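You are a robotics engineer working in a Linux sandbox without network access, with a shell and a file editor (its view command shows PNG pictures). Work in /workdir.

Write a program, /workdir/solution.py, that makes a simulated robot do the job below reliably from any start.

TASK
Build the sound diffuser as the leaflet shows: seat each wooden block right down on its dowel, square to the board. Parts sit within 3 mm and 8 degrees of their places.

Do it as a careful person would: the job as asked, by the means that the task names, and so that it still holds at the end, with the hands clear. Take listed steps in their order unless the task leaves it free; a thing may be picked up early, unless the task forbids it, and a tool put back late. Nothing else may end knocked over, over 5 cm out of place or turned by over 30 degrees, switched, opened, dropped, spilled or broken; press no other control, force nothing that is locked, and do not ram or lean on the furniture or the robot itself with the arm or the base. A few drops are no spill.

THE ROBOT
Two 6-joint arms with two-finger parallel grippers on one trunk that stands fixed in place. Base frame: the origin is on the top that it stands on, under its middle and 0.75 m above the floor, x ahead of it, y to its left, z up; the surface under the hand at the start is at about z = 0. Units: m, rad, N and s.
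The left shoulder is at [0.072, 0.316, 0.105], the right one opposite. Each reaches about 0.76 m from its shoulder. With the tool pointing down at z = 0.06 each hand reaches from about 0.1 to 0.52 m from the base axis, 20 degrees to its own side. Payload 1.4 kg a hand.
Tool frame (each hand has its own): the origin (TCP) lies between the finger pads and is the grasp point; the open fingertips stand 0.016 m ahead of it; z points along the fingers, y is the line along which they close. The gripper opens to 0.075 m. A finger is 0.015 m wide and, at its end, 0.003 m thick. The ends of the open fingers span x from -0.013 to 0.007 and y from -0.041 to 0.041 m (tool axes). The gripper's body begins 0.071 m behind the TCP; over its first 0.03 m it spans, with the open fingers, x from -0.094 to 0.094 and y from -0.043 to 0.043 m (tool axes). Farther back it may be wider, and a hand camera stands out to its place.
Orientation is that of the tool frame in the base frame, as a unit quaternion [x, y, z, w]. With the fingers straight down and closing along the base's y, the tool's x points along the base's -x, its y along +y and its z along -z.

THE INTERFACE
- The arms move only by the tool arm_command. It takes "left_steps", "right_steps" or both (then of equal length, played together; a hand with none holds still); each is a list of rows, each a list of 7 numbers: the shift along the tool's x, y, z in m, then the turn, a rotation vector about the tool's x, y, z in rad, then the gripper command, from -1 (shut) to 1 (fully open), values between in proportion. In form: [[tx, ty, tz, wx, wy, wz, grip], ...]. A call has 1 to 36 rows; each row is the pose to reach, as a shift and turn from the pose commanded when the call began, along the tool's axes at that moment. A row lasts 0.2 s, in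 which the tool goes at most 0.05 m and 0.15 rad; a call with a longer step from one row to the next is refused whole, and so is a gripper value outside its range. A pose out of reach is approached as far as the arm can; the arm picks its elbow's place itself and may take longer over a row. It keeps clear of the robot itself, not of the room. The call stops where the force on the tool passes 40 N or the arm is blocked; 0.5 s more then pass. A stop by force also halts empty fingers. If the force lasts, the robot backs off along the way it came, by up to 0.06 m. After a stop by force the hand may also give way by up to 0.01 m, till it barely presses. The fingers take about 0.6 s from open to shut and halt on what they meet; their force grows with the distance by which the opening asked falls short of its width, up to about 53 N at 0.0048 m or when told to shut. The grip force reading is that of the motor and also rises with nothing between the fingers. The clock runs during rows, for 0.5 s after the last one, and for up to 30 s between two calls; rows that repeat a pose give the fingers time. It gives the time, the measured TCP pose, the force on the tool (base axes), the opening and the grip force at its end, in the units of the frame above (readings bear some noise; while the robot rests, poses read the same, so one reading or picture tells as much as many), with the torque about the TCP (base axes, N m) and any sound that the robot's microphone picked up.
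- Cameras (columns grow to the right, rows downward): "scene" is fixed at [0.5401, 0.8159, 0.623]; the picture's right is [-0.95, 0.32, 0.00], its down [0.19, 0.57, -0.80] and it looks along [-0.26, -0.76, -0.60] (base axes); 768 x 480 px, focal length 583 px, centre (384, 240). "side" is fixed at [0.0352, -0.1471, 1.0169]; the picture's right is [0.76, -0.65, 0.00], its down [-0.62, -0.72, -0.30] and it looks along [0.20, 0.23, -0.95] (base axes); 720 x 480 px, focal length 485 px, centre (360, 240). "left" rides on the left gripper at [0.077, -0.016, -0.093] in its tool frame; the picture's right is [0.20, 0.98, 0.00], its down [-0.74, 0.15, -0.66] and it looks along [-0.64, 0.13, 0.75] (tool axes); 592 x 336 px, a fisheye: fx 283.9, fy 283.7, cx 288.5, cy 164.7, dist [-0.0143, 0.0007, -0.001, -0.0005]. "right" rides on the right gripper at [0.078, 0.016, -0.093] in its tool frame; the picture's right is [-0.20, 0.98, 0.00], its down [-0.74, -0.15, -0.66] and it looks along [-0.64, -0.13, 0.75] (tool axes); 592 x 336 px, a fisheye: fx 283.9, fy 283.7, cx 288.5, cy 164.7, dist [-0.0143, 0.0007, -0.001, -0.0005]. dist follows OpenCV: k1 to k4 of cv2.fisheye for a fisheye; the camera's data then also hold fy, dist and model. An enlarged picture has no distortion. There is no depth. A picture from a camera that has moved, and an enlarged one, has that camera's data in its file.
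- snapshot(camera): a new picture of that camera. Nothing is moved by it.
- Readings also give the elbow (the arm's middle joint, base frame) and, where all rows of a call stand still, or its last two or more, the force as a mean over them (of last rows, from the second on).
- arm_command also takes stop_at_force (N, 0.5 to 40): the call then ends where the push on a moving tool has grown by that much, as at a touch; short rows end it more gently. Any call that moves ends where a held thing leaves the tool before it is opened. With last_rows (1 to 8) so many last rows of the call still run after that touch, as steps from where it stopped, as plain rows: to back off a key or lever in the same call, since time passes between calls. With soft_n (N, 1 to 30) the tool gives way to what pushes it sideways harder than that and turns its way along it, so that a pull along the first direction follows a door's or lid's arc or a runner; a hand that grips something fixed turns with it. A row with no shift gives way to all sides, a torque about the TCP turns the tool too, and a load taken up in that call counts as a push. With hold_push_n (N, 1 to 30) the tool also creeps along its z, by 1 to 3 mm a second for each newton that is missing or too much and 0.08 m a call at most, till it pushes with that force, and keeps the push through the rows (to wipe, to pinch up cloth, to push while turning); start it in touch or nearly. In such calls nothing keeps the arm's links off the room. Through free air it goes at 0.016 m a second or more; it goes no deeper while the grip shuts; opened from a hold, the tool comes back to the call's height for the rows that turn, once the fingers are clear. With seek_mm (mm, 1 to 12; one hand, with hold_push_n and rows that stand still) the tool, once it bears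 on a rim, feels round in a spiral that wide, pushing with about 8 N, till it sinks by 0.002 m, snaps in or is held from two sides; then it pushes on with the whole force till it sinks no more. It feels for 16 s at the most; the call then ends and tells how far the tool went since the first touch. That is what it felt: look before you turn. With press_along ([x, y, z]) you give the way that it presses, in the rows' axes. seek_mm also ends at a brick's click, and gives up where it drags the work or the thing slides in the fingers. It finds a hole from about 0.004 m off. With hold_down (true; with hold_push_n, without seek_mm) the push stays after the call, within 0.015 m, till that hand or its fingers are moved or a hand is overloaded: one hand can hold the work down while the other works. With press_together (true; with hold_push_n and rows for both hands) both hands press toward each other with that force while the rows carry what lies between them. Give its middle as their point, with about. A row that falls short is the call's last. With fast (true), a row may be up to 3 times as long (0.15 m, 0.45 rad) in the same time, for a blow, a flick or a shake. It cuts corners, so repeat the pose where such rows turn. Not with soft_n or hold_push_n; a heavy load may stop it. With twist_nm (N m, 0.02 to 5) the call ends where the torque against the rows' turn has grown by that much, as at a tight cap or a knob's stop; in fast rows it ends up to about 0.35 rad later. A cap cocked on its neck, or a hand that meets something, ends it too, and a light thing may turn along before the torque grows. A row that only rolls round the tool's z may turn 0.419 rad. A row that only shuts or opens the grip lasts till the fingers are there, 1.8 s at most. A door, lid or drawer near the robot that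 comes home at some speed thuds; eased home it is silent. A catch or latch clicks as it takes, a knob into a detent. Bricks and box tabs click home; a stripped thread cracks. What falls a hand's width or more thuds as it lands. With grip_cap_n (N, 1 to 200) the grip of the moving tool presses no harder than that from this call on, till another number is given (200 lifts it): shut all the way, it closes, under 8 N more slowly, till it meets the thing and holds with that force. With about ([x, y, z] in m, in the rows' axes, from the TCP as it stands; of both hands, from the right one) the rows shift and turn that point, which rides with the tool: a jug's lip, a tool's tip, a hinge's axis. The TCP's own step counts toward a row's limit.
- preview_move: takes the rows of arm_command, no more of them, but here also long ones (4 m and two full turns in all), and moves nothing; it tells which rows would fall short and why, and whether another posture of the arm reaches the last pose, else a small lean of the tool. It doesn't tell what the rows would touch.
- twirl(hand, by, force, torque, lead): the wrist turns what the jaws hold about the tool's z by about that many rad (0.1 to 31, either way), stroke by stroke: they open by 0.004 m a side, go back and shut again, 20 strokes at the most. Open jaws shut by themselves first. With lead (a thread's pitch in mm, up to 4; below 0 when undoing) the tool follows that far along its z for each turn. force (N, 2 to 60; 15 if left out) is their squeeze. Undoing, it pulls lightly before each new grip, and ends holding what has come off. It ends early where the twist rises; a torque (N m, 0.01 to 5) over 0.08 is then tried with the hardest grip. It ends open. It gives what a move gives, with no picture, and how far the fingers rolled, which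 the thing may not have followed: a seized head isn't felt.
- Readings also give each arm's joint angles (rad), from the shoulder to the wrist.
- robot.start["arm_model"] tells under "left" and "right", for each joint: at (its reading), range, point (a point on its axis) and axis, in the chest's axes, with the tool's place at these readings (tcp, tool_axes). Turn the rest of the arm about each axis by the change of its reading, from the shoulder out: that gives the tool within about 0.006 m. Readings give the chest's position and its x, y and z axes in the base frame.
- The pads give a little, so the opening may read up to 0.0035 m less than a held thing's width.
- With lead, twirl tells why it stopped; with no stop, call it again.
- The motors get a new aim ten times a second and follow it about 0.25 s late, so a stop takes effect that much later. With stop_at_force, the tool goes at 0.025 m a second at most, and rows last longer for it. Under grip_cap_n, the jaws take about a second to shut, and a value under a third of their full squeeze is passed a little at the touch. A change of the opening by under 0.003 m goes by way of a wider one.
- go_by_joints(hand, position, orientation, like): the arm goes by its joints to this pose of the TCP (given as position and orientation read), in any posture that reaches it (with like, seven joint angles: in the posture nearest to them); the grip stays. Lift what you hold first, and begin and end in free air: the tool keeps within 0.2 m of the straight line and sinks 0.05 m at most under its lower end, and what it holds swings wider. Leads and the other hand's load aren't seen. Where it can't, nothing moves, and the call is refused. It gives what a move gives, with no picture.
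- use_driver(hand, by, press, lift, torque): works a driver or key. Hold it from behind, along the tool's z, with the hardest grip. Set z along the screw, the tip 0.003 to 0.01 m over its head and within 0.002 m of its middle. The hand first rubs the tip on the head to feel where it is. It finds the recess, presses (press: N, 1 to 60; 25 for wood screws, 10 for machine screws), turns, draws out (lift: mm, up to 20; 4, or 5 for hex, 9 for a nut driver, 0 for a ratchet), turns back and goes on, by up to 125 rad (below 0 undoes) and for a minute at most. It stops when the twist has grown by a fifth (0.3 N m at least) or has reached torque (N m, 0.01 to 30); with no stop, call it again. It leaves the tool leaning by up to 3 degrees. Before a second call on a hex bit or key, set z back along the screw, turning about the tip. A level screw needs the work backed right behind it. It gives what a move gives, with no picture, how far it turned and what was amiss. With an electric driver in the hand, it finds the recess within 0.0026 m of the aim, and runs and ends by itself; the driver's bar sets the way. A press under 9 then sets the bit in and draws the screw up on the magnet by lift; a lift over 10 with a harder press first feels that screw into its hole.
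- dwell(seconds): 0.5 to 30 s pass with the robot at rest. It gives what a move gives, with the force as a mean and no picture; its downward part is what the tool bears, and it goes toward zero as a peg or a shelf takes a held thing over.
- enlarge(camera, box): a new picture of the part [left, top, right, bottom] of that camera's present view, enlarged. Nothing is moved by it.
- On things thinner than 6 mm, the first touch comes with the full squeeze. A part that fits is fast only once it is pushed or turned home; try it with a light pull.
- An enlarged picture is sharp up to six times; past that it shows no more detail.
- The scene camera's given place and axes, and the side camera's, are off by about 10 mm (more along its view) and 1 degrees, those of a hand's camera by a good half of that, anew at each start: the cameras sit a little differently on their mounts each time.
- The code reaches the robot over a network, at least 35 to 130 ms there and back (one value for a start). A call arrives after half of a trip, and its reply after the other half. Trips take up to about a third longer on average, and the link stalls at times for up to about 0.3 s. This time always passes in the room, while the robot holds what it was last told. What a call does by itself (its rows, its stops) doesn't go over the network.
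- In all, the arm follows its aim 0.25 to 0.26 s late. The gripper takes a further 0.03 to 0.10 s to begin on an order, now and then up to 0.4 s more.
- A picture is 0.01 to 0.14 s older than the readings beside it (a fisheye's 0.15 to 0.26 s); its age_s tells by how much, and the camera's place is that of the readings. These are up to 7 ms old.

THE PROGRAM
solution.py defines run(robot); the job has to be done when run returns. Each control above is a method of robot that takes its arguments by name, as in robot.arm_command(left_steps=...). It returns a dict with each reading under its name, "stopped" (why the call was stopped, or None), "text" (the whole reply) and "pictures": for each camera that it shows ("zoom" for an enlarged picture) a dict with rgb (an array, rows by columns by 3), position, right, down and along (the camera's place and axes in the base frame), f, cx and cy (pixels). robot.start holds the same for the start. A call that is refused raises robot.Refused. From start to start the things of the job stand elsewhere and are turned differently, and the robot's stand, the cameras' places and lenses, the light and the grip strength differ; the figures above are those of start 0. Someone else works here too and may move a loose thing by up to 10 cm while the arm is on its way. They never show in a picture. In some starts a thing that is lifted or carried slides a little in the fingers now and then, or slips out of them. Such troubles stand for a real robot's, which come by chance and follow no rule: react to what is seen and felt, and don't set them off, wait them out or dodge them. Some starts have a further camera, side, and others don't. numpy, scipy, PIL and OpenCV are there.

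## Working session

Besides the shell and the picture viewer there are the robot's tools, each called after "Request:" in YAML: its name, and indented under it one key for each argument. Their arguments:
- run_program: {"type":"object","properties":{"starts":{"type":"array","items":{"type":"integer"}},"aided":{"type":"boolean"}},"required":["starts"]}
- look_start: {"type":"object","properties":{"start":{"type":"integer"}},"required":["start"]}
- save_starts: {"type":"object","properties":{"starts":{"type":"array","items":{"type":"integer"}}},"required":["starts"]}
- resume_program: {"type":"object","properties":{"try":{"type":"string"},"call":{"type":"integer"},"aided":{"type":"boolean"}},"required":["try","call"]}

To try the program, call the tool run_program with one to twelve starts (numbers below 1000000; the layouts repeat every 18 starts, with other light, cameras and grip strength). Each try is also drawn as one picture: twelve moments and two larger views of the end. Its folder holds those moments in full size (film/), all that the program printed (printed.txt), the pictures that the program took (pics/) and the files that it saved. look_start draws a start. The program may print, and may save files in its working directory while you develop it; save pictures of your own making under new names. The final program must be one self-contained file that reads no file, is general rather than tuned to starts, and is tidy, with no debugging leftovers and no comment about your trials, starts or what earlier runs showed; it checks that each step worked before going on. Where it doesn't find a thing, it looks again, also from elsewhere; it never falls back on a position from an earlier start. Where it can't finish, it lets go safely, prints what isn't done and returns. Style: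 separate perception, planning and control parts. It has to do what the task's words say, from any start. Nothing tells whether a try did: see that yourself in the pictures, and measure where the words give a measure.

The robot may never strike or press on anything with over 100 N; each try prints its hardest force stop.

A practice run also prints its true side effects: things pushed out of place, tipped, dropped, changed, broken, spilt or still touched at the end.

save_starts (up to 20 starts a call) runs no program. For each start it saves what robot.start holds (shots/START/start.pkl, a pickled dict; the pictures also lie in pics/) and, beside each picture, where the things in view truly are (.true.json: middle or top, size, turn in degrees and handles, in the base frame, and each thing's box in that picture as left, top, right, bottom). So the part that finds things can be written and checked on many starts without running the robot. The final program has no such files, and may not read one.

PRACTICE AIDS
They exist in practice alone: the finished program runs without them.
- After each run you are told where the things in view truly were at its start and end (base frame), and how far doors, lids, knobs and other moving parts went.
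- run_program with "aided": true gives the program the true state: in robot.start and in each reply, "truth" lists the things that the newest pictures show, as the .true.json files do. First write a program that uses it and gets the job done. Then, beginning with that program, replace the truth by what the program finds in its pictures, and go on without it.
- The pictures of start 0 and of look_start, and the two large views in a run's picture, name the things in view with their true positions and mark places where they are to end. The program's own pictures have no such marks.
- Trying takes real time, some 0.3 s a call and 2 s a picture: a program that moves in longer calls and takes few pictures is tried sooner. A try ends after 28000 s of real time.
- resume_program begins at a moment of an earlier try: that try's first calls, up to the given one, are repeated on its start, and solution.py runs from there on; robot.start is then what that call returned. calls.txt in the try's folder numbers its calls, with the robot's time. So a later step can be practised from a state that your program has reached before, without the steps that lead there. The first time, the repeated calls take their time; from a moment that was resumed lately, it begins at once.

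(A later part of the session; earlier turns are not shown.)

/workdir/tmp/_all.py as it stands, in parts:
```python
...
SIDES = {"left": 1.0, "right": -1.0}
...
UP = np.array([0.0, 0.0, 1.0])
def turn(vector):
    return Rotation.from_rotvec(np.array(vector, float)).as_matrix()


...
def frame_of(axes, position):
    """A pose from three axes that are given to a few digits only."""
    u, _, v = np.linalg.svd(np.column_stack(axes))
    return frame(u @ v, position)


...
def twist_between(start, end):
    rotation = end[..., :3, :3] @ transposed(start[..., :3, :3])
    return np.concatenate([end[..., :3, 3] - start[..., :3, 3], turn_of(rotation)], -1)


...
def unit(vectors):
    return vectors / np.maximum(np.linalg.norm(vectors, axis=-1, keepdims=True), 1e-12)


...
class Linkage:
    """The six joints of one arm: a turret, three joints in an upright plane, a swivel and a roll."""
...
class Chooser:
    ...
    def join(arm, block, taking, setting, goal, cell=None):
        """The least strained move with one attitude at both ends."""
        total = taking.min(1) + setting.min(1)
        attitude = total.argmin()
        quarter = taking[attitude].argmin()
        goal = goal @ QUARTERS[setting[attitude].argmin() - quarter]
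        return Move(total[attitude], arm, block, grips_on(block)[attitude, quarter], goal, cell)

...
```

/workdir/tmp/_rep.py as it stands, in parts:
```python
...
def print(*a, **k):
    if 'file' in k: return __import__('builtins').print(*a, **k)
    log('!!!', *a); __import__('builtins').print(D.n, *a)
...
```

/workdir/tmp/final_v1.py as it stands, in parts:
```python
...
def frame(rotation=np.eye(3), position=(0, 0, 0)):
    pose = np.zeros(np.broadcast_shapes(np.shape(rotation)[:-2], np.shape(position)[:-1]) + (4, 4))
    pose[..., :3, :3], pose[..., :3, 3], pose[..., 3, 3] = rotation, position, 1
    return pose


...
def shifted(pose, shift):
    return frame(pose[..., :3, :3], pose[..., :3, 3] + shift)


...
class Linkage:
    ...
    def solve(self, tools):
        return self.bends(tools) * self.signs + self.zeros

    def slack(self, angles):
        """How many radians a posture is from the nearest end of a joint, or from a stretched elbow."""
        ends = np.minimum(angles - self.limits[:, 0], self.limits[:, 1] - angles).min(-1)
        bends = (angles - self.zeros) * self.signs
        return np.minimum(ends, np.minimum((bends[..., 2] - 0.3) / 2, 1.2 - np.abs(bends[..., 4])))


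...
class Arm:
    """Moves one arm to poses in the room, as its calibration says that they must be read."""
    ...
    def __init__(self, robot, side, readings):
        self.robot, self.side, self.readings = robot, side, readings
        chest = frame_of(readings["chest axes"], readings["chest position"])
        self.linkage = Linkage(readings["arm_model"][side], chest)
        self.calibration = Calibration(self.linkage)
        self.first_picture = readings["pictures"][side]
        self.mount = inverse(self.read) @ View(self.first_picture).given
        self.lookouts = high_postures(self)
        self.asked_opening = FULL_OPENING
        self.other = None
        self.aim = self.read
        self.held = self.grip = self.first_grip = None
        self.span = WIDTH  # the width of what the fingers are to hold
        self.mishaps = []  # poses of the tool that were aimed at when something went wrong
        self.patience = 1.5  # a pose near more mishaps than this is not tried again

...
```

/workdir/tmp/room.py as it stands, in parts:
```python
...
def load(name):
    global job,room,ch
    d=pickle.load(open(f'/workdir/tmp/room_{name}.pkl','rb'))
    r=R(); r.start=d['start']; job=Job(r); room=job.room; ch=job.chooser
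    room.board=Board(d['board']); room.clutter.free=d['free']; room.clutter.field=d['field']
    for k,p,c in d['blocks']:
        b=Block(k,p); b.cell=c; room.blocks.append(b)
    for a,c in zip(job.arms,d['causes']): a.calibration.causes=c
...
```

View /workdir/tmp/a.png

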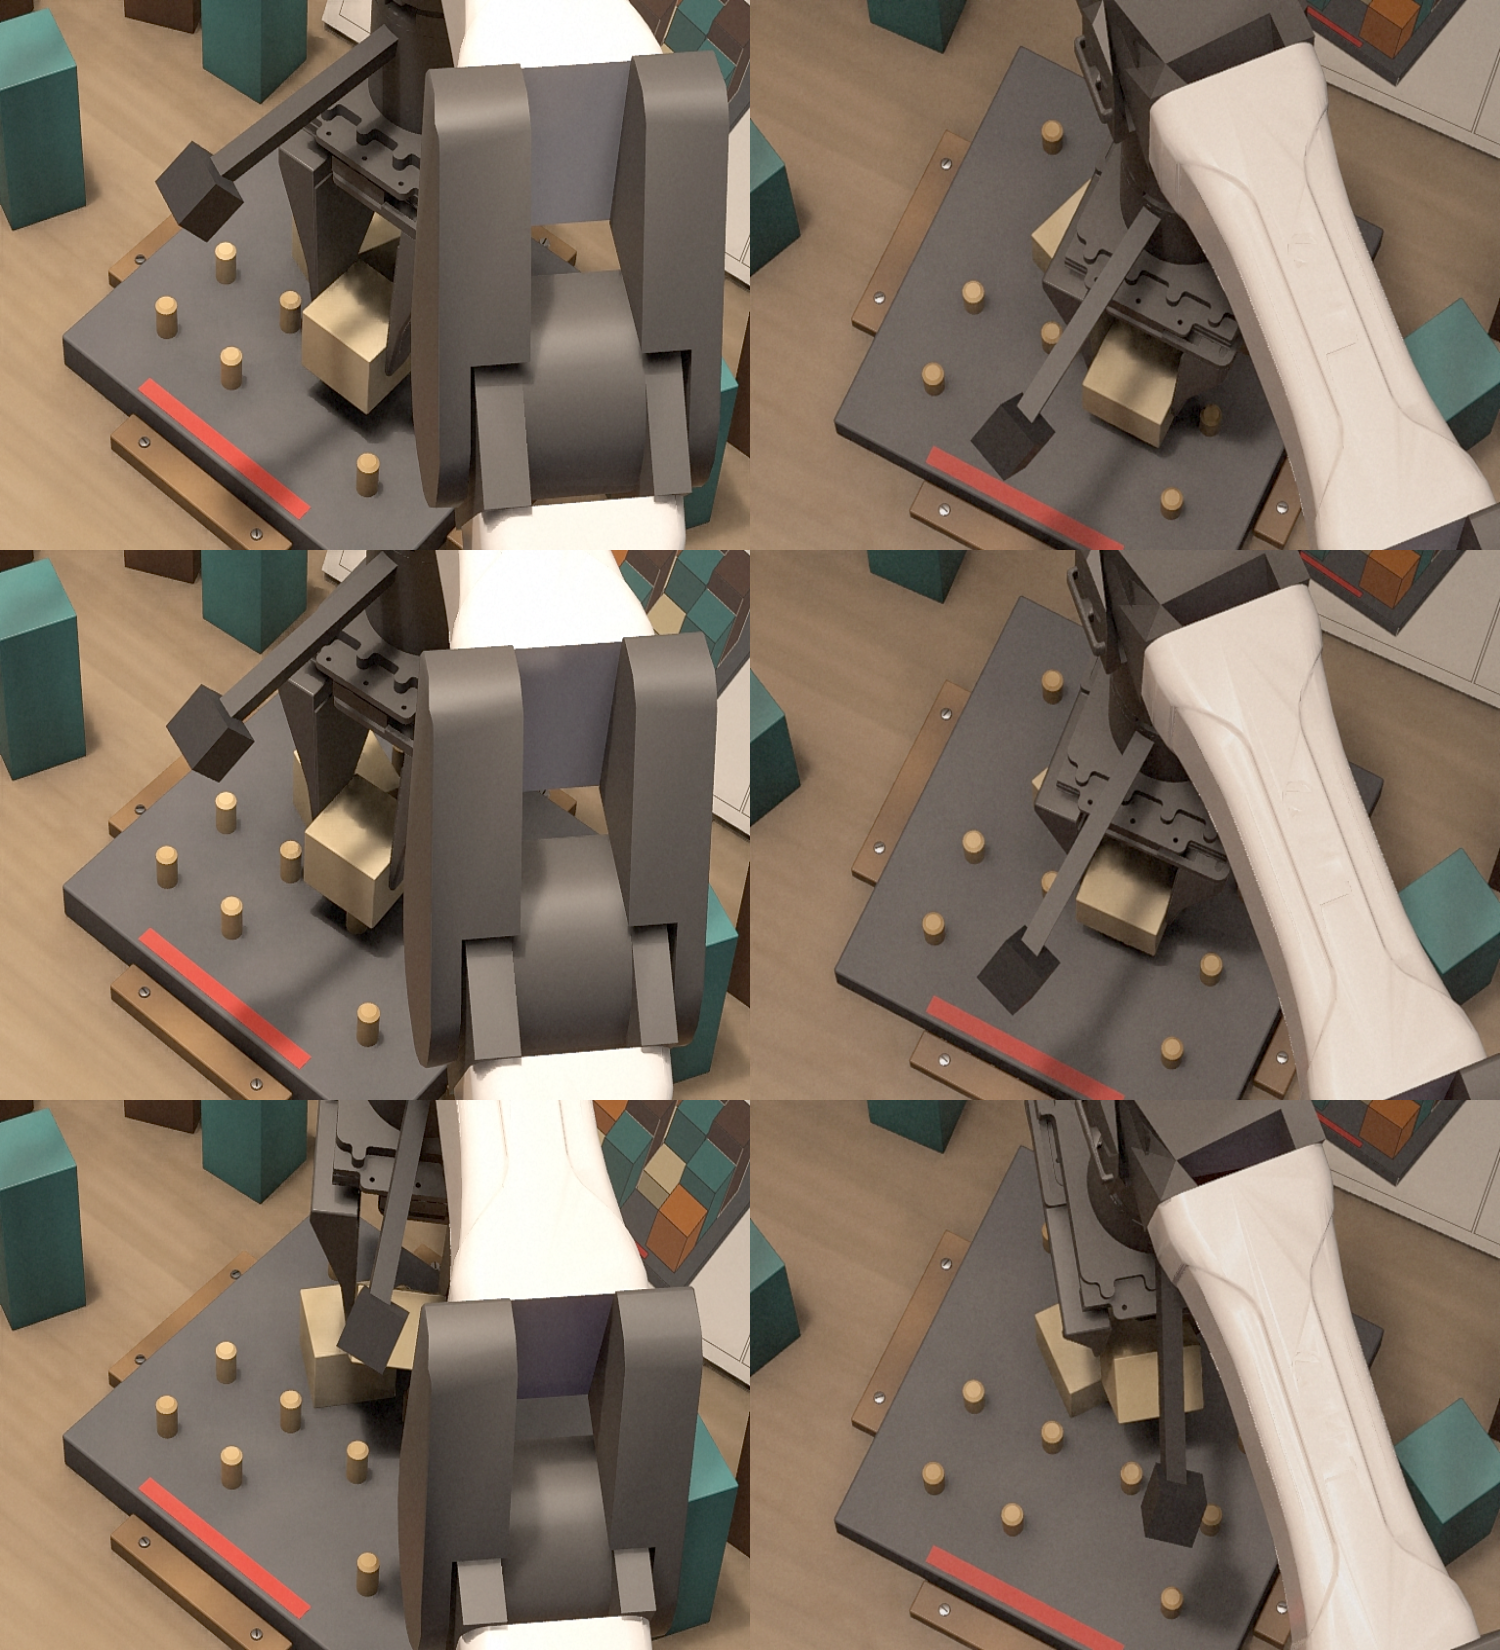

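```bash
cd /workdir && cat parts/37_eyes.py parts/40_planning.py
```

```text
# ======================================================================================
# Perception at work: taking the pictures
# ======================================================================================


class Eyes:
    """Takes pictures, locates them in the room and learns from them."""

    def __init__(self, robot, room, arms):
        self.robot, self.room, self.arms = robot, room, arms
        self.fixed = {name: picture for name, picture in robot.start["pictures"].items() if name not in SIDES}
        self.tones, self.corrections = {}, {}

    def hand_view(self, arm):
        reply = self.robot.snapshot(camera=arm.side)
        arm.readings.update(reply)
        view = arm.view_of(reply["pictures"][arm.side], arm.read)
        view.mask_balls(arm.other.balls(), 0.015)
        view.mask_balls(arm.link_balls(2), -0.005)
        return view

    def fixed_view(self, name, points):
        """A picture from a fixed camera, enlarged to some points; or None if it does not see them."""
        whole = View(self.fixed[name])
        pixels = whole.project(points)
        pixels = pixels[whole.shows(pixels)]
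        if len(pixels) < 2:
            return None
        zoom = np.clip((whole.size / (np.ptp(pixels, axis=0) + 30)).min(), 1, 6)
        corner = np.clip((pixels.min(0) + pixels.max(0) - whole.size / zoom) / 2, 0, whole.size * (1 - 1 / zoom))
        box = np.r_[corner, corner + whole.size / zoom].astype(int).tolist()
        view = View(self.robot.enlarge(camera=name, box=box)["pictures"]["zoom"])
        view.pose = self.corrections.get(name, np.eye(4)) @ view.given
        for arm in self.arms:
            view.mask_balls(arm.balls(), 0.015)
        return view

    def locate_fixed(self, name, view, start=None):
        """Locate a fixed camera's view, and keep how far that camera is from its given place."""
        believed = self.corrections.get(name, np.eye(4)) @ view.given
        view.pose = believed if start is None else start
        if start is None and name not in self.corrections:
            align(view, self.room.bodies(), 0.05)
        if self.room.locate(view, doubt(0.015, 1.5), believed) is None:
            view.pose = believed
        else:
            self.corrections[name] = view.pose @ inverse(view.given)

    def locate_hand(self, arm, view, read, start=None):
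        """Locate a hand's view that was taken at this reading, and teach the arm's calibration."""
        before = arm.calibration.arrive(arm.linkage.solve(read))
        tool = arm.calibration.true(read)
        believed = tool @ arm.mount
        to_camera = lever(believed[:3, 3] - tool[:3, 3])
        view.pose = believed if start is None else start
        after = self.room.locate(view, to_camera @ before @ to_camera.T, believed)
        if after is None and start is None:
            align(view, self.room.bodies(), np.clip(3 * np.sqrt(np.diag(before)[3:].max()), 0.03, 0.12))
            after = self.room.locate(view, to_camera @ before @ to_camera.T, believed)
        if after is None:
            view.pose = believed
            return False
        back = np.linalg.inv(to_camera)
        arm.calibration.learn(before, back @ after @ back.T, twist_between(tool, view.pose @ inverse(arm.mount)))
        return True

    def measure_load(self, arm, view):
        """Bring the grip up to date, seeing whether the block has slid in the fingers, and mask the block."""
        block, tool, others = arm.held, view.pose @ inverse(arm.mount), self.room.bodies()
        block.pose, pinch = tool @ inverse(arm.first_grip), tool @ upright(PAD)
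        slid = find_slide(view, block, pinch, others)
        share = fit_held(view, block, pinch, doubt([0.0004, 0.0008, 0.0004], [0.5, 0.1, 0.5]), others)
        if share > 0.55:
            arm.grip = inverse(block.pose) @ tool
        if slid is not None:
            block.pose = slid
            if fit_held(view, block, pinch, doubt(0.0007, 0.5), others) > max(share + 0.1, 0.55):
                arm.first_grip = arm.grip = inverse(block.pose) @ tool
        block.pose = tool @ inverse(arm.grip)
        view.mask([view.local(carry(block.pose, box_corners(block.half)))], 4)

    def look(self, arm):
        """One picture from a hand: its load, its own place and the blocks in sight are brought up to date."""
        view = self.hand_view(arm)
        classify(view, self.tones[arm.side])
        if arm.held is not None:
            self.measure_load(arm, view)
        located = self.locate_hand(arm, view, arm.read)
        self.room.review(view)
        return view if located else None

    def glance(self, points):
        """Check the blocks round some points with the fixed cameras. Gives the views."""
        views = []
        for name in self.corrections:
            view = self.fixed_view(name, points)
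            if view is not None:
                classify(view, self.tones[name])
                self.room.locate(view, doubt(0.002, 0.15), reaches=(5, 2.5))
                self.room.review(view)
                views.append(view)
        return views

    def take_in(self, fixed_views, hand_views):
        """Build the room from the survey: lists of (camera, view) and of (arm, reading, view)."""
        named = fixed_views + [(arm.side, view) for arm, _, view in hand_views]
        for name in {name for name, _ in named}:
            self.tones[name] = table_tone([view for camera, view in named if camera == name])
        for name, view in named:
            classify(view, self.tones[name])
        boards = {view: find_board(view) for _, view in named}
        boards = {view: pose for view, pose in boards.items() if pose is not None}
        if not boards:
            return False
        if self.room.board is None:
            x, y, yaw = np.median([[*pose[:2, 3], yaw_of(pose)] for pose in boards.values()], axis=0)
            self.room.board = Board(upright([x, y, 0], yaw))
        starts = {view: self.room.board.pose @ inverse(pose) @ view.given for view, pose in boards.items()}
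        located = []
        for arm, read, view in sorted(hand_views, key=lambda entry: entry[2] not in starts):
            if self.locate_hand(arm, view, read, starts.get(view)) or any(
                    other is arm and seen in starts for other, _, seen in hand_views):
                located.append(view)
        for name, view in sorted(fixed_views, key=lambda entry: entry[1] not in starts):
            if view in starts or name in self.corrections:
                self.locate_fixed(name, view, starts.get(view))
            if name in self.corrections:
                located.append(view)
        self.room.collect(sorted(located, key=lambda view: view.fisheye is not None))
        for name, view in reversed(fixed_views):
            self.locate_fixed(name, view)
        for arm, read, view in hand_views:
            self.locate_hand(arm, view, read, view.pose)
        return True


# ======================================================================================
# Planning: grips, ways through the room, and places to look from
# ======================================================================================

PAD = np.array([-0.001, 0.0, 0.007])  # the middle of what the pads touch, in the tool frame
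PAD_DEPTH = 0.009  # so far below a block's top the fingertips stay over the next shorter kind
TILTS = np.radians([-30, -20, -10, 0, 10, 18, 26, 34, 41, 47])
FINGERS_DOWN = np.diag([-1.0, 1.0, -1.0])
QUARTERS = frame(turn(np.outer(np.arange(4) * np.pi / 2, UP)))
OPEN, AJAR = 0.058, 0.049
HOVER, LIFT = 0.05, 0.025
RUN_UP, PUSH_RISE = 0.016, 0.09  # for a push the fingers come down so far behind a block, and from so high
TURRET = np.array([0.045, 0.045, 0.07])  # half the size of a box round an arm's foot
PARKED_ELBOW = np.array([0.08, 0.08, 0.12])  # and of one round its elbow when it is out of the way
DOWEL_CLEAR = DOWEL_TOP - BOARD_TOP + 0.005  # so far above its seat a block passes over the dowel


def pointing(position, heading, tilt):
    """The tool with its fingers down, then tilted so that their tips lead in the heading's direction."""
    return frame(turn(UP * heading) @ turn([0, -tilt, 0]) @ FINGERS_DOWN, position)


def grips_on(block):
    """The tool's poses in the block's frame, by attitude and quarter turn: from above for a block that
    stands, else from all round with the camera to either side."""
    if block.stands:
        tools = [pointing(UP * (block.length / 2 - PAD_DEPTH), 0, tilt) for tilt in TILTS]
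    else:
        inner = block.half - 0.011
        tools = [pointing(np.zeros(3), 0, tilt) @ upright(np.zeros(3), roll)
                 for tilt in np.linspace(0, np.pi, 25) for roll in (0, np.pi)]
        if block.length < WIDTH:  # by its two ends as well
            tools += [frame(turn([np.pi / 2, 0, 0])) @ tool for tool in tools[:24]]
        tools = [shifted(tool, np.clip(-0.1 * tool[:3, 2], -inner, inner)) for tool in tools]
    return QUARTERS @ np.array(tools)[:, None] @ frame(position=-PAD)


def pushers(block, way, base):
    """The tool's poses in the room with the fingertips behind a block that is to be pushed this way."""
    rear = np.min(block.half / np.maximum(np.abs(way @ block.pose[:3, :3]), 1e-6))
    tips = block.pose[:3, 3] - (rear + RUN_UP) * way + UP * (np.abs(block.pose[2, :3]) @ block.half - 0.013)
    outward = np.arctan2(tips[1] - base[1], tips[0] - base[0])
    attitudes = itertools.product(np.linspace(-1.5, 1.5, 11), np.linspace(0, 1.2, 9), np.linspace(-2, 2, 9))
    return np.array([pointing(tips, outward + aside, tilt) @ upright(-UP * TIP, roll)
                     for aside, tilt, roll in attitudes])


def backed(tool, distance):
    return tool @ upright(-UP * distance)


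def crowding(clearance, wanted):
    return (np.maximum(wanted - clearance, 0) / wanted) ** 2


class Space:
    """The room as one arm finds it, with a given opening and load."""

    def __init__(self, room, arm, opening, load=None, grip=None, without=(), other_balls=()):
        self.room, self.arm = room, arm
        self.shape = gripper_balls(opening, SIDES[arm.side])
        if load is not None:
            skin = carry(inverse(grip), box_skin(load.half))
            self.shape = np.vstack([self.shape, np.column_stack([skin, np.zeros(len(skin))])])
        self.turrets = [(upright([*each.linkage.base, TURRET[2]]), TURRET) for each in (arm, arm.other)]
        self.boxes = room.boxes(*without) + self.turrets + [(upright([*arm.other.linkage.base, 0.32]), PARKED_ELBOW)]
        self.boxes += [(upright(ball[:3]), np.full(3, 0.8 * ball[3])) for ball in other_balls if ball[3] > 0.025]

    def clearances(self, angles):
        """For each posture: the gap to the known things and the table, and the gap to what is known less
        well, which is the clutter and how near the robot lets the gripper come to its upper arm and the turrets."""
        tools, joints, _ = self.arm.linkage.forward(angles)
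        upper_arm = balls_along(joints[:, 1], joints[:, 2], 8, 0.063)[:, :, None]
        bulk = self.shape[self.shape[:, 3] > 0.012]
        own_gaps = np.linalg.norm(carry(tools, bulk[:, :3])[:, None] - upper_arm[..., :3], axis=3)
        own_gaps -= bulk[:, 3] + upper_arm[..., 3]
        tools = nudged(tools, self.arm.calibration.error(angles))
        forearm = balls_along(joints[:, 2], joints[:, 3], 5, 0.045)
        points = np.concatenate([carry(tools, self.shape[:, :3]), forearm[..., :3]], 1)
        radii = np.broadcast_to(np.r_[self.shape[:, 3], forearm[0, :, 3]], points.shape[:2])
        gaps = np.minimum(points[..., 2] - radii, 0.04)
        for pose, half in self.boxes:
            reach = np.abs(pose[:3, :3]) @ half + 0.04
            near = np.ones(gaps.shape, bool)
            for axis in range(3):
                near &= np.abs(points[..., axis] - pose[axis, 3]) < reach[axis] + radii
            if near.any():
                gaps[near] = np.minimum(gaps[near], box_distance(pose, half, points[near]) - radii[near])
        vague = np.min([box_distance(*box, points) - 0.02 for box in self.turrets]
                       + [self.room.vague_distance(points)], axis=0)
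        return gaps.min(1), np.minimum((vague - radii).min(1), own_gaps.min((1, 2)))

    def postures(self, tools):
        return self.arm.linkage.solve(self.arm.calibration.read(tools))

    def strain(self, tools, wanted=0.012, least=0.001):
        """How unwelcome each pose of the tool is; infinite where it cannot be taken."""
        angles = self.postures(tools.reshape(-1, 4, 4))
        slack = self.arm.linkage.slack(angles)
        strain = np.full(len(angles), np.inf)
        able = slack > 0.03
        if able.any():
            gap, clutter_gap = self.clearances(angles[able])
            strain[able] = np.where(gap < least, np.inf, 2 * crowding(slack[able], 0.15) + 2 * crowding(gap, wanted)
                                    + np.minimum(crowding(clutter_gap, 0.015), 6))
        blame = np.zeros(len(angles))
        for mishap in self.arm.mishaps:
            twists = twist_between(mishap, tools.reshape(-1, 4, 4)) / np.repeat([0.03, 0.4], 3)
            blame += np.exp(-(twists ** 2).sum(1))
        return np.where(blame > self.arm.patience, np.inf, strain + 3 * blame).reshape(tools.shape[:-2])

    def toll(self, start, end, length, least):
        gap, clutter_gap = self.clearances(start + np.outer(np.linspace(0, 1, int(length / 0.012) + 3), end - start))
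        if gap.min() < least:
            return np.inf
        return length * (25 * crowding(gap, 0.022).mean() + 6 * crowding(clutter_gap, 0.02).mean())

    def waypoints(self, ends):
        """Free postures above the two ends of a way, and some all round."""
        chance = np.random.default_rng(0)
        found = []
        for tool in nudged(self.arm.linkage.forward(ends)[0], self.arm.calibration.error(ends)):
            outward = unit(np.r_[tool[:2, 3] - self.arm.linkage.base, 0])
            twists = [np.r_[UP * rise, np.cross(outward, UP) * tilt]
                      for rise in (0.03, 0.06, 0.09, 0.12, 0.15) for tilt in (0, 0.25, 0.5)]
            twists += [np.r_[chance.uniform([-0.07, -0.07, 0.01], [0.07, 0.07, 0.16]),
                             np.cross(outward, UP) * chance.uniform(0, 0.6)] for _ in range(16)]
            found.append(self.postures(nudged(tool, np.array(twists))))
        found.append(self.postures(np.array([
            pointing([*self.arm.linkage.base + out * np.array([np.cos(way), np.sin(way)]), height], way, 0.65)
            for way in np.arange(-1.6, 1.7, 0.4) for out, height in ((0.24, 0.27), (0.36, 0.25))])))
        found = np.vstack(found)
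        found = found[self.arm.linkage.slack(found) > 0.04]
        return found[self.clearances(found)[0] > 0.008]

    def routes(self, start, goal):
        """Lists of postures that lead from one to the other, straight in the joints between them, best first."""
        ends = np.array([start, goal])
        least = min(0.005, self.clearances(ends)[0].min() - 0.001)
        nodes = np.vstack([ends, self.waypoints(ends)])
        lengths = np.linalg.norm((nodes[:, None] - nodes) * [0.35, 0.35, 0.3, 0.2, 0.15, 0.1], axis=2)
        costs, tried = 1.3 * lengths + 0.08, np.zeros(lengths.shape, bool)
        for attempt in range(400):
            usable = np.where(tried | (attempt % 80 < 79), costs, np.inf)
            totals, previous = dijkstra(usable, indices=1, return_predecessors=True)
            if np.isinf(totals[0]):
                continue
            path = [0]
            while path[-1] != 1:
                path.append(previous[path[-1]])
            untried = [(a, b) for a, b in zip(path, path[1:]) if not tried[a, b]]
            if not untried:
                yield nodes[path]
                costs[path[:-1], path[1:]] = costs[path[1:], path[:-1]] = np.inf
                costs[path[1:-1]] += 1
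            for a, b in untried:
                tried[a, b] = tried[b, a] = True
                costs[a, b] = costs[b, a] = lengths[a, b] + 0.05 + self.toll(nodes[a], nodes[b], lengths[a, b], least)


def high_postures(arm):
    """A spread of postures well above the table, on the arm's own side, with the camera looking down."""
    linkage = arm.linkage
    angles = np.random.default_rng(0).uniform(*(linkage.limits + [0.12, -0.12]).T, (60000, 6))
    tools = np.concatenate([linkage.forward(some)[0] for some in np.array_split(angles, 12)])
    x, y, z = tools[:, :3, 3].T
    out = np.linalg.norm(tools[:, :2, 3] - linkage.base, axis=1)
    return angles[(x > 0.14) & (x < 0.42) & (y * SIDES[arm.side] > 0) & (out > 0.16) & (out < 0.4) & (z > 0.18)
                  & (z < 0.33) & (tools[:, 2, 2] < -0.35) & ((tools @ arm.mount)[:, 2, 2] < -0.3)
                  & (linkage.slack(angles) > 0.1) & (np.abs(angles[:, 0]) < 1.7)]


def viewpoints(room, arm, points, count):
    """Postures from which the hand's camera together sees the points best."""
    need = np.ones(len(points))
    gap, clutter_gap = Space(room, arm, OPEN).clearances(arm.lookouts)
    angles = arm.lookouts[(gap > 0.035) & (clutter_gap > 0.03)]
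    cameras = nudged(arm.linkage.forward(angles)[0], arm.calibration.error(angles)) @ arm.mount
    local = carry(inverse(cameras), points)
    distance = np.linalg.norm(local, axis=2)
    steep = (cameras[:, None, 2, 3] - points[:, 2]) / distance
    worth = arm.blank.shows(arm.blank.pixels(local), 20) * steep * np.minimum(0.33 / distance, 1)
    worth *= np.exp(-0.04 * np.linalg.norm(angles - arm.angles, axis=1))[:, None]
    chosen = []
    for _ in range(min(count, len(angles))):
        best = (worth @ need).argmax()
        chosen.append(angles[best])
        need *= 1 - 0.75 * worth[best]
        worth[np.linalg.norm(cameras[:, :3, 3] - cameras[best, :3, 3], axis=1) < 0.05] = 0
    return chosen
```

```bash
cd /workdir && cat > solution.py <<'E'
import numpy as np
from scipy.spatial.transform import Rotation
def run(robot):
    s = robot.start
    R = Rotation.from_quat(s["right_orientation"]).as_matrix()
    def rows(d, n): return [[*(R.T @ (np.array(d) * (k + 1) / n)), 0, 0, 0, -1] for k in range(n)]
    for d, n in ((0, 0, .008), 1), ((0, 0, .032), 4), ((0, 0, .06), 8), ((-.01, -.013, 0), 2), ((.01, .013, 0), 2), ((-.02, -.026, .032), 4):
        print(d, robot.preview_move(right_steps=rows(d, n))["text"][:400])
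    r = robot.arm_command(right_steps=rows((0, 0, .032), 4) + rows((0, 0, .032), 1) * 2)
    print("\n".join(l for l in r["text"].split("\n") if not l.startswith(("left", "chest"))))
E
```

```text
(no output)
```

Request:
resume_program:
  try: "037_start122"
  call: 129
  aided: true

```text
start 122: the program ran to its end; ended at 251 s after 7 calls; force stops 2, the hardest at 40 N; side effects: df short is still touched; picture: runs/043_start122/film.png
truly, at the start (base frame, m): short wooden block middle [0.17, -0.216, 0.015], turned 89.0 degrees; short wooden block middle [0.175, 0.266, 0.015], turned -76.0 degrees; short wooden block middle [0.243, 0.267, 0.015], turned -96.0 degrees; medium wooden block middle [0.294, -0.102, 0.028], turned -114.0 degrees; medium wooden block middle [0.334, 0.431, 0.028], turned -58.0 degrees; medium wooden block middle [0.297, -0.191, 0.028], turned -21.0 degrees; long wooden block middle [0.227, -0.089, 0.04], turned 71.0 degrees; long wooden block middle [0.473, 0.235, 0.04], turned -87.0 degrees; long wooden block middle [0.405, -0.074, 0.04], turned -119.0 degrees; long wooden block middle [0.337, 0.263, 0.04], turned -115.0 degrees; longest wooden block middle [0.476, 0.3, 0.053], turned -66.0 degrees; longest wooden block middle [0.396, 0.363, 0.053], turned -73.0 degrees; longest wooden block middle [0.472, -0.1, 0.053], turned 90.0 degrees; body sleeve middle [0.45, -0.295, 0.032], turned -90.0 degrees; head grille middle [0.41, -0.385, 0.035], turned -90.0 degrees; trim ring middle [0.31, -0.295, 0.005], turned -90.0 degrees
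truly, at the end (base frame, m): short wooden block middle [0.361, 0.063, 0.051], turned 96.0 degrees; short wooden block middle [0.392, 0.102, 0.033], turned -115.0 degrees; short wooden block middle [0.243, 0.267, 0.015], turned -96.0 degrees; medium wooden block middle [0.294, -0.102, 0.028], turned -114.0 degrees; medium wooden block middle [0.334, 0.431, 0.028], turned -58.0 degrees; medium wooden block middle [0.297, -0.191, 0.028], turned -21.0 degrees; long wooden block middle [0.227, -0.089, 0.04], turned 71.0 degrees; long wooden block middle [0.473, 0.235, 0.04], turned -87.0 degrees; long wooden block middle [0.405, -0.074, 0.04], turned -119.0 degrees; long wooden block middle [0.337, 0.263, 0.04], turned -115.0 degrees; longest wooden block middle [0.476, 0.3, 0.053], turned -66.0 degrees; longest wooden block middle [0.396, 0.363, 0.053], turned -73.0 degrees; longest wooden block middle [0.472, -0.1, 0.053], turned 90.0 degrees; diffuser back board middle [0.371, 0.081, 0.017], turned -90.0 degrees; diffuser leaflet middle [0.622, 0.02, 0.133], turned -87.0 degrees; red tape gun middle [0.164, 0.754, 0.029], turned 10.0 degrees
(0, 0, 0.008) every row is in reach
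(0, 0, 0.032) right hand would fall short: row 2, 3, 4 (row 2: joint 4 at its end (1 is at the shoulder); short by 0.006 m and 0.0 rad; no clear posture reaches the last pose from here; it does with the tool turned by [0.262, 0.0, 0.017] rad about the base axes)
(0, 0, 0.06) right hand would fall short: row 2, 3, 4, 5, 6, 7, 8 (row 2: joint 4 at its end (1 is at the shoulder); short by 0.005 m and 0.0 rad; no clear posture reaches the last pose from here; it does with the tool turned by [0.262, 0.0, 0.017] rad about the base axes)
(-0.01, -0.013, 0) every row is in reach
(0.01, 0.013, 0) right hand would fall short: row 2 (row 2: joint 4 at its end (1 is at the shoulder); short by 0.01 m and 0.0 rad; no clear posture reaches the last pose from here; it does with the tool turned by [0.262, 0.0, 0.017] rad about the base axes)
(-0.02, -0.026, 0.032) every row is in reach
time: 250.9
right_position: [0.3571, 0.0748, 0.0711]
right_orientation: [-0.054, 0.997, 0.04, 0.036]
right_force: [1.7, 0.3, -1.4]
right_torque: [0.74, -0.74, 0.06]
right_grip_width: 0.0393
right_grip_force: 51.7
right_joint angles: [0.838, 0.983, 0.0, 0.579, 1.471, 1.566, 0.73]
right_elbow: [0.2201, -0.1219, 0.251]
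right hand out of reach, approached as far as the arm can: row 2 (row 2: joint 4 at its end (1 is at the shoulder); short by 0.006 m and 0.0 rad)
right joints allow a turn about the tool's z of: [1.222, -0.349]
stops so far: 2, the hardest at 40 N
stopped in row 2 (right hand): the force on the tool passed its limit at 40 N (the readings are from after the stop); the commanded pose is now the measured one
```

```bash
cd /workdir && cp tmp/final_v1.py solution.py; python3 - <<'E'
import sys; sys.path.insert(0,'dev')
from lib import *
st=pickle.load(open('runs/038_start122/rec.pkl','rb'))[0]
print(st['arm_model']['right']['range'])
class R: pass
arm=Arm(R(),'right',dict(st))
def P(p,q): return frame(Rotation.from_quat(q).as_matrix(),p)
for name,t,j in [(112,P([0.3409, 0.067, 0.0728],[0.003, 1.0, 0.024, 0.008]),[0.84, 0.934, 0.672, 1.491, 1.55, 0.845]),(128,P([0.3382, 0.0643, 0.0679],[0.003, 1.0, 0.021, 0.001]),[0.838, 0.918, 0.723, 1.468, 1.545, 0.843]),(129,P([0.3525, 0.0751, 0.0704],[-0.027, 0.999, 0.039, 0.025]),[0.838, 0.974, 0.6, 1.475, 1.553, 0.784])]:
    print(name,arm.linkage.solve(t),np.array(j))
for d in [(0,0,0),(0,0,.0075),(0,0,.008),(0,0,.015),(0,0,.016),(0,0,.032),(.005,.0065,0),(.01,.013,0),(-.02,-.026,.032)]:
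    a=arm.linkage.solve(shifted(t,np.array(d))); print(d,a,arm.linkage.slack(a))
ims=[]
for n in ['113','115','118','120','124','133']:
    im=cv2.imread(f'runs/037_start122/pics/{n}_right.png'); im=(255*(im/255)**.7).astype(np.uint8)
    cv2.putText(im,n,(5,20),0,.6,(0,255,255),2); ims.append(im)
cv2.imwrite('tmp/a.png',np.vstack([np.hstack(ims[i:i+3]) for i in range(0,6,3)]))
E
grep -h "out of reach" runs/0*/log.txt | wc -l
python3 - <<'E'
import glob,pickle,re,numpy as np
np.set_printoptions(precision=3,suppress=True,linewidth=200)
for f in sorted(glob.glob('/workdir/runs/0[23]*/rec.pkl')):
    try: st,rec=pickle.load(open(f,'rb'))
    except Exception as e: print(f,e); continue
    for i,(n,k,r) in enumerate(rec):
        if n=='arm_command' and 'out of reach' in r['text']:
            h='left' if 'left_steps' in k else 'right'
            print(f.split('/')[3],i+1,len(k[h+'_steps']),[l for l in r['text'].split('\n') if 'out of reach' in l][0][50:190],r['stopped'] and r['stopped'][:70])
E
```

```text
[[-2.58309, 3.01942], [-1.53589, 2.05949], [0.0, 0.0], [0.03491, 3.05433], [-1.53589, 1.53589], [0.03491, 3.10669], [-2.05949, 2.05949]]
112 [0.839 0.93  0.679 1.486 1.551 0.846] [0.84  0.934 0.672 1.491 1.55  0.845]
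128 [0.837 0.917 0.724 1.468 1.544 0.844] [0.838 0.918 0.723 1.468 1.545 0.843]
129 [0.837 0.973 0.604 1.473 1.553 0.784] [0.838 0.974 0.6   1.475 1.553 0.784]
(0, 0, 0) [0.837 0.973 0.604 1.473 1.553 0.784] 0.03200313079765152
(0, 0, 0.0075) [0.837 0.996 0.53  1.525 1.553 0.784] -0.004948852186152902
(0, 0, 0.008) [0.837 0.998 0.524 1.528 1.553 0.784] -0.007794505641168653
(0, 0, 0.015) [0.837 1.034 0.426 1.591 1.553 0.784] -0.057119199705471385
(0, 0, 0.016) [0.837 1.041 0.407 1.603 1.553 0.784] -0.06691808055480242
(0, 0, 0.032) [0.837 1.095 0.24  1.716 1.553 0.784] -0.17983216828647475
(0.005, 0.0065, 0) [0.838 1.095 0.368 1.588 1.553 0.785] -0.08626804769232238
(0.01, 0.013, 0) [0.84  1.164 0.24  1.647 1.554 0.786] -0.15
(-0.02, -0.026, 0.032) [0.832 0.769 0.846 1.436 1.553 0.778] 0.09968748773506864
31
022_start68 91 5 arm can: row 3 (row 3: the arm would meet the other arm; short by 0.01 m and 0.0 rad) None
022_start68 171 5 rm can: row 1 (row 1: the arm would meet the robot's body; short by 0.009 m and 0.0 rad) None
023_start52 523 3 arm can: row 1 (row 1: the arm would meet the robot's body; short by 0.004 m and 0.017 rad) None
023_start52 524 7 arm can: row 2 (row 2: the arm would meet the robot's body; short by 0.006 m and 0.0 rad) None
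023_start52 525 6 arm can: row 1 (row 1: the arm would meet the robot's body; short by 0.005 m and 0.0 rad) None
023_start52 681 3 arm can: row 1 (row 1: the arm would meet the robot's body; short by 0.005 m and 0.035 rad) None
023_start52 682 7 arm can: row 1 (row 1: the arm would meet the robot's body; short by 0.005 m and 0.0 rad) None
023_start52 683 7 arm can: row 1 (row 1: the arm would meet the robot's body; short by 0.005 m and 0.0 rad) None
023_start52 684 6 arm can: row 1 (row 1: the arm would meet the robot's body; short by 0.004 m and 0.0 rad) None
023_start52 735 6 arm can: row 2 (row 2: joint 4 at its end (1 is at the shoulder); short by 0.004 m and 0.0 rad) None
023_start52 737 6 arm can: row 1 (row 1: joint 4 at its end (1 is at the shoulder); short by 0.006 m and 0.0 rad) None
023_start52 739 6 arm can: row 1 (row 1: joint 4 at its end (1 is at the shoulder); short by 0.005 m and 0.0 rad) None
023_start52 741 6 arm can: row 1 (row 1: joint 4 at its end (1 is at the shoulder); short by 0.006 m and 0.0 rad) None
023_start52 743 6 arm can: row 1 (row 1: joint 4 at its end (1 is at the shoulder); short by 0.005 m and 0.0 rad) None
023_start52 745 6 arm can: row 1 (row 1: joint 4 at its end (1 is at the shoulder); short by 0.006 m and 0.0 rad) None
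023_start52 747 6 arm can: row 1 (row 1: joint 4 at its end (1 is at the shoulder); short by 0.006 m and 0.0 rad) None
023_start52 749 6 arm can: row 1 (row 1: joint 4 at its end (1 is at the shoulder); short by 0.005 m and 0.0 rad) None
023_start52 751 6 arm can: row 1 (row 1: joint 4 at its end (1 is at the shoulder); short by 0.005 m and 0.0 rad) None
023_start52 753 6 arm can: row 1 (row 1: joint 4 at its end (1 is at the shoulder); short by 0.006 m and 0.0 rad) None
023_start52 755 6 arm can: row 1 (row 1: joint 4 at its end (1 is at the shoulder); short by 0.006 m and 0.0 rad) None
023_start52 757 6 arm can: row 1 (row 1: joint 4 at its end (1 is at the shoulder); short by 0.006 m and 0.0 rad) None
023_start52 759 6 arm can: row 1 (row 1: joint 4 at its end (1 is at the shoulder); short by 0.005 m and 0.0 rad) None
023_start52 761 6 arm can: row 1 (row 1: joint 4 at its end (1 is at the shoulder); short by 0.006 m and 0.0 rad) None
023_start52 763 6 arm can: row 1 (row 1: joint 4 at its end (1 is at the shoulder); short by 0.006 m and 0.0 rad) None
023_start52 765 6 arm can: row 1 (row 1: joint 4 at its end (1 is at the shoulder); short by 0.006 m and 0.0 rad) None
023_start52 767 6 arm can: row 1 (row 1: joint 4 at its end (1 is at the shoulder); short by 0.006 m and 0.0 rad) None
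023_start52 769 6 arm can: row 1 (row 1: joint 4 at its end (1 is at the shoulder); short by 0.006 m and 0.0 rad) None
023_start52 771 6 arm can: row 1 (row 1: joint 4 at its end (1 is at the shoulder); short by 0.005 m and 0.0 rad) None
023_start52 773 6 arm can: row 1 (row 1: joint 4 at its end (1 is at the shoulder); short by 0.005 m and 0.0 rad) None
023_start52 775 6 arm can: row 1 (row 1: joint 4 at its end (1 is at the shoulder); short by 0.006 m and 0.0 rad) None
023_start52 777 6 arm can: row 1 (row 1: joint 4 at its end (1 is at the shoulder); short by 0.006 m and 0.0 rad) None
023_start52 779 6 arm can: row 1 (row 1: joint 4 at its end (1 is at the shoulder); short by 0.005 m and 0.0 rad) None
023_start52 781 6 arm can: row 1 (row 1: joint 4 at its end (1 is at the shoulder); short by 0.005 m and 0.0 rad) None
023_start52 783 6 arm can: row 1 (row 1: joint 4 at its end (1 is at the shoulder); short by 0.006 m and 0.0 rad) None
023_start52 785 6 arm can: row 1 (row 1: joint 4 at its end (1 is at the shoulder); short by 0.006 m and 0.0 rad) None
023_start52 787 6 arm can: row 1 (row 1: joint 4 at its end (1 is at the shoulder); short by 0.005 m and 0.0 rad) None
023_start52 789 6 arm can: row 1 (row 1: joint 4 at its end (1 is at the shoulder); short by 0.006 m and 0.0 rad) None
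023_start52 791 6 arm can: row 1 (row 1: joint 4 at its end (1 is at the shoulder); short by 0.005 m and 0.0 rad) None
023_start52 793 6 arm can: row 1 (row 1: joint 4 at its end (1 is at the shoulder); short by 0.006 m and 0.0 rad) None
023_start52 795 6 arm can: row 1 (row 1: joint 4 at its end (1 is at the shoulder); short by 0.006 m and 0.0 rad) None
023_start52 797 6 arm can: row 1 (row 1: joint 4 at its end (1 is at the shoulder); short by 0.005 m and 0.0 rad) None
023_start52 799 6 arm can: row 1 (row 1: joint 4 at its end (1 is at the shoulder); short by 0.005 m and 0.0 rad) None
023_start52 801 6 arm can: row 1 (row 1: joint 4 at its end (1 is at the shoulder); short by 0.006 m and 0.0 rad) None
023_start57 126 5 arm can: row 3 (row 3: the arm would meet the other arm; short by 0.004 m and 0.0 rad) None
025_start45 644 10 rm can: row 4 (row 4: joint 4 at its end (1 is at the shoulder); short by 0.005 m and 0.07 rad) None
026_start31 63 5 rm can: row 1 (row 1: the arm would meet the robot's body; short by 0.008 m and 0.0 rad) None
026_start31 76 17 arm can: row 16 (row 16: the arm would meet the other arm; short by 0.003 m and 0.0 rad) None
026_start31 77 5 rm can: row 2 (row 2: the arm would meet the other arm; short by 0.014 m and 0.0 rad) None
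026_start31 78 5 arm can: row 1 (row 1: the arm would meet the other arm; short by 0.012 m and 0.0 rad) None
026_start31 88 5 rm can: row 3 (row 3: the arm would meet the robot's body; short by 0.003 m and 0.0 rad) None
026_start31 711 4 rm can: row 2 (row 2: the arm would meet the robot's body; short by 0.005 m and 0.0 rad) None
026_start31 1170 5 rm can: row 3 (row 3: the arm would meet the robot's body; short by 0.008 m and 0.0 rad) None
026_start33 353 10 rm can: row 4 (row 4: joint 4 at its end (1 is at the shoulder); short by 0.012 m and 0.052 rad) None
026_start35 218 5 arm can: row 3 (row 3: the arm would meet the other arm; short by 0.009 m and 0.0 rad) None
027_start85 92 5 rm can: row 3 (row 3: the arm would meet the robot's body; short by 0.006 m and 0.0 rad) None
034_start62 630 10 rm can: row 4 (row 4: joint 4 at its end (1 is at the shoulder); short by 0.009 m and 0.017 rad) None
035_start62 630 10 rm can: row 4 (row 4: joint 4 at its end (1 is at the shoulder); short by 0.009 m and 0.017 rad) None
```

View /workdir/tmp/a.png

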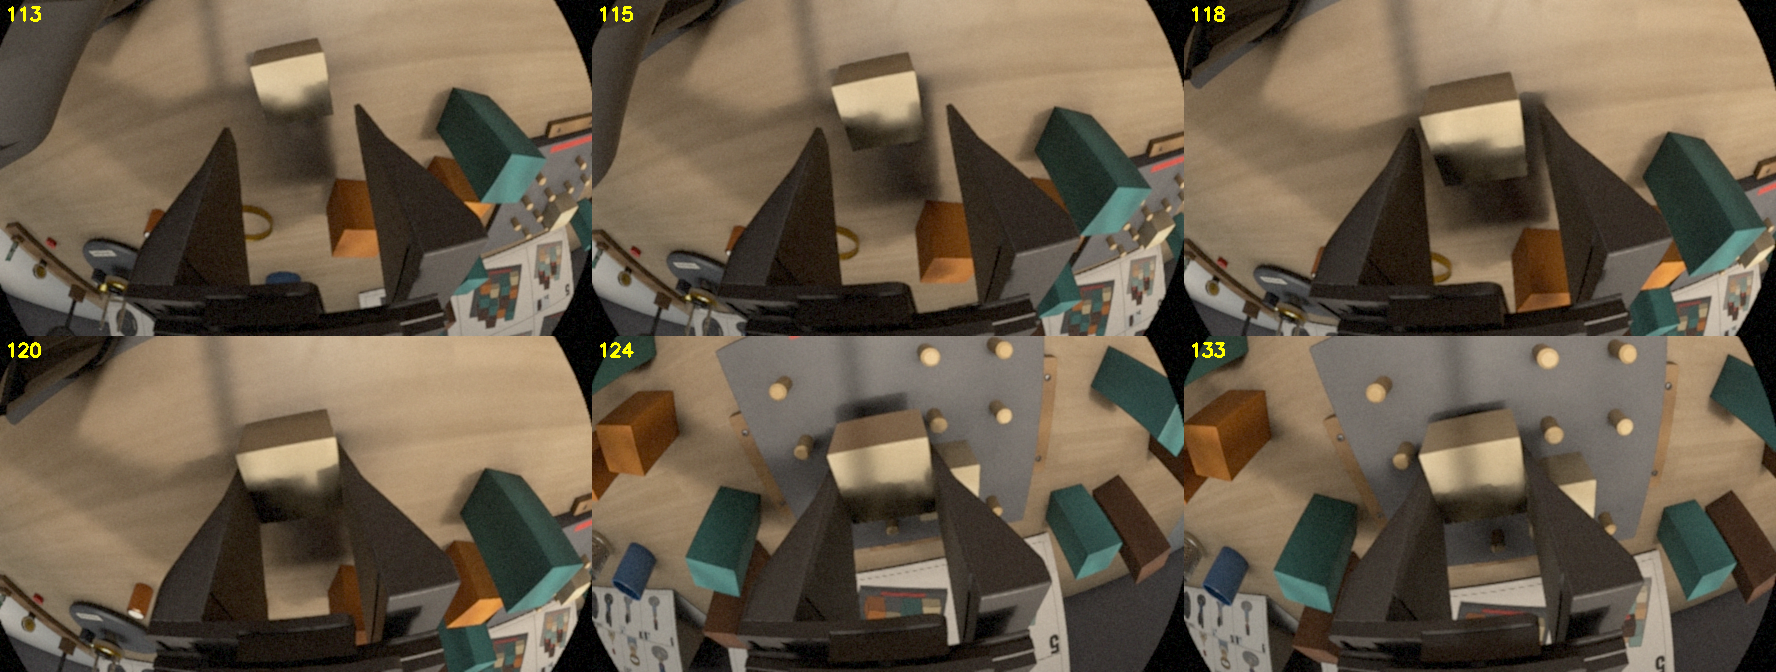

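```bash
cd /workdir && cat > tmp/lag.py <<'E'
import sys; sys.path.insert(0,'dev')
from lib import *
class R: pass
def P(r,h): return frame(Rotation.from_quat(r[h+'_orientation']).as_matrix(),r[h+'_position'])
allv=[]
for f in sorted(glob.glob('runs/03[048]*/rec.pkl'))+sorted(glob.glob('runs/028*/rec.pkl')):
    st,rec=pickle.load(open(f,'rb'))
    L={h:Linkage(st['arm_model'][h],frame_of(st['chest axes'],st['chest position'])) for h in SIDES}
    cmd={h:P(st,h) for h in SIDES}; rd=dict(cmd); ok={h:True for h in SIDES}; out=[]
    for i,(n,k,r) in enumerate(rec):
        if n!='arm_command': continue
        h='left' if 'left_steps' in k else 'right'; row=np.array(k[h+'_steps'][-1])
        new=P(r,h)
        if r['stopped'] or 'out of reach' in r['text']: ok[h]=False
        cmd[h]=cmd[h]@frame(turn(row[3:6]),row[:3]); rd[h]=new
        if ok[h]:
            tw=twist_between(new,cmd[h]); o=unit(np.r_[new[:2,3]-L[h].base,0])
            out.append([tw[:3]@o*1000,tw[:3]@np.cross(UP,o)*1000,tw[2]*1000,np.degrees(tw[3:]@np.cross(UP,o)),*(L[h].solve(cmd[h])-L[h].solve(new)), new[2,3]])
    out=np.array(out); print(f.split('/')[1],len(out),'mean',out.mean(0)[:4],'max',np.abs(out).max(0)[:10]); allv.append(out)
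a=np.vstack(allv); print(np.percentile(a,[1,10,50,90,99],axis=0))
E
python3 tmp/lag.py
```

```text
030_start115 243 mean [ 0.163 -0.086  0.168 -0.038] max [2.992 3.94  3.645 1.079 0.014 0.012 0.024 0.015 0.011 0.016]
034_start60 293 mean [ 0.436 -0.094 -0.172 -0.036] max [3.373 1.838 4.042 0.792 0.009 0.027 0.048 0.026 0.013 0.013]
034_start61 407 mean [ 0.385  0.137  0.376 -0.148] max [2.593 2.233 3.527 0.965 0.008 0.017 0.02  0.026 0.016 0.012]
034_start62 364 mean [ 0.508 -0.166  0.034 -0.072] max [4.457 3.147 4.076 0.773 0.016 0.017 0.033 0.023 0.017 0.016]
034_start63 110 mean [ 0.253 -0.23  -0.73  -0.036] max [3.125 2.433 6.235 0.502 0.016 0.013 0.021 0.021 0.015 0.015]
034_start64 130 mean [ 0.629  0.223  0.099 -0.024] max [3.092 2.103 3.611 0.364 0.007 0.018 0.041 0.023 0.008 0.01 ]
034_start65 463 mean [ 0.505  0.263 -0.021 -0.058] max [4.109 2.686 4.199 0.915 0.009 0.018 0.023 0.02  0.017 0.013]
038_start122 140 mean [ 0.311  0.2    0.704 -0.13 ] max [15.743  3.714  5.092  4.011  0.014  0.015  0.029  0.079  0.011  0.021]
028_start100 244 mean [ 0.624 -0.061  0.016 -0.122] max [3.142 2.454 4.355 0.887 0.014 0.013 0.021 0.016 0.01  0.013]
028_start75 271 mean [ 0.405  0.141  0.062 -0.12 ] max [3.597 3.4   3.827 0.881 0.012 0.014 0.027 0.023 0.009 0.011]
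028_start80 254 mean [ 0.577  0.006  0.278 -0.089] max [2.511 2.408 3.888 0.805 0.01  0.014 0.024 0.019 0.01  0.017]
028_start87 258 mean [ 0.447 -0.076  0.174 -0.071] max [2.809 2.48  3.652 1.019 0.007 0.013 0.018 0.019 0.012 0.022]
028_start88 122 mean [0.507 0.327 0.225 0.012] max [2.139 2.156 3.422 0.357 0.008 0.01  0.016 0.013 0.009 0.02 ]
028_start89 261 mean [ 0.308 -0.246  0.297 -0.11 ] max [2.367 1.812 4.158 0.779 0.006 0.01  0.018 0.017 0.013 0.012]
028_start91 133 mean [ 0.441  1.035  0.358 -0.022] max [3.359 3.345 3.626 0.706 0.009 0.014 0.024 0.016 0.011 0.019]
028_start92 247 mean [ 0.358  0.256  0.003 -0.072] max [2.936 2.109 4.058 0.819 0.008 0.011 0.018 0.019 0.009 0.011]
028_start94 236 mean [ 0.238 -0.328  0.395 -0.142] max [3.087 2.137 3.163 0.826 0.009 0.015 0.032 0.021 0.011 0.011]
028_start96 100 mean [ 0.208  0.236 -0.96   0.112] max [1.856 1.556 4.743 0.574 0.006 0.015 0.018 0.02  0.009 0.009]
028_start97 217 mean [ 0.151 -0.595  0.55  -0.083] max [2.006 2.146 3.601 0.793 0.009 0.012 0.015 0.017 0.01  0.011]
028_start99 248 mean [ 0.203 -0.029 -0.058 -0.113] max [2.474 4.33  3.75  0.732 0.015 0.014 0.029 0.021 0.01  0.017]
[[-1.574 -1.838 -3.297 -0.701 -0.008 -0.009 -0.017 -0.017 -0.01  -0.009  0.028]
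 [-0.574 -0.944 -1.284 -0.347 -0.004 -0.005 -0.008 -0.008 -0.005 -0.005  0.052]
 [ 0.362  0.002  0.177 -0.07  -0.     0.    -0.001 -0.001 -0.     0.     0.106]
 [ 1.435  0.991  1.493  0.173  0.003  0.006  0.007  0.006  0.005  0.005  0.257]
 [ 2.396  1.999  2.847  0.369  0.007  0.011  0.014  0.012  0.009  0.01   0.317]]
```

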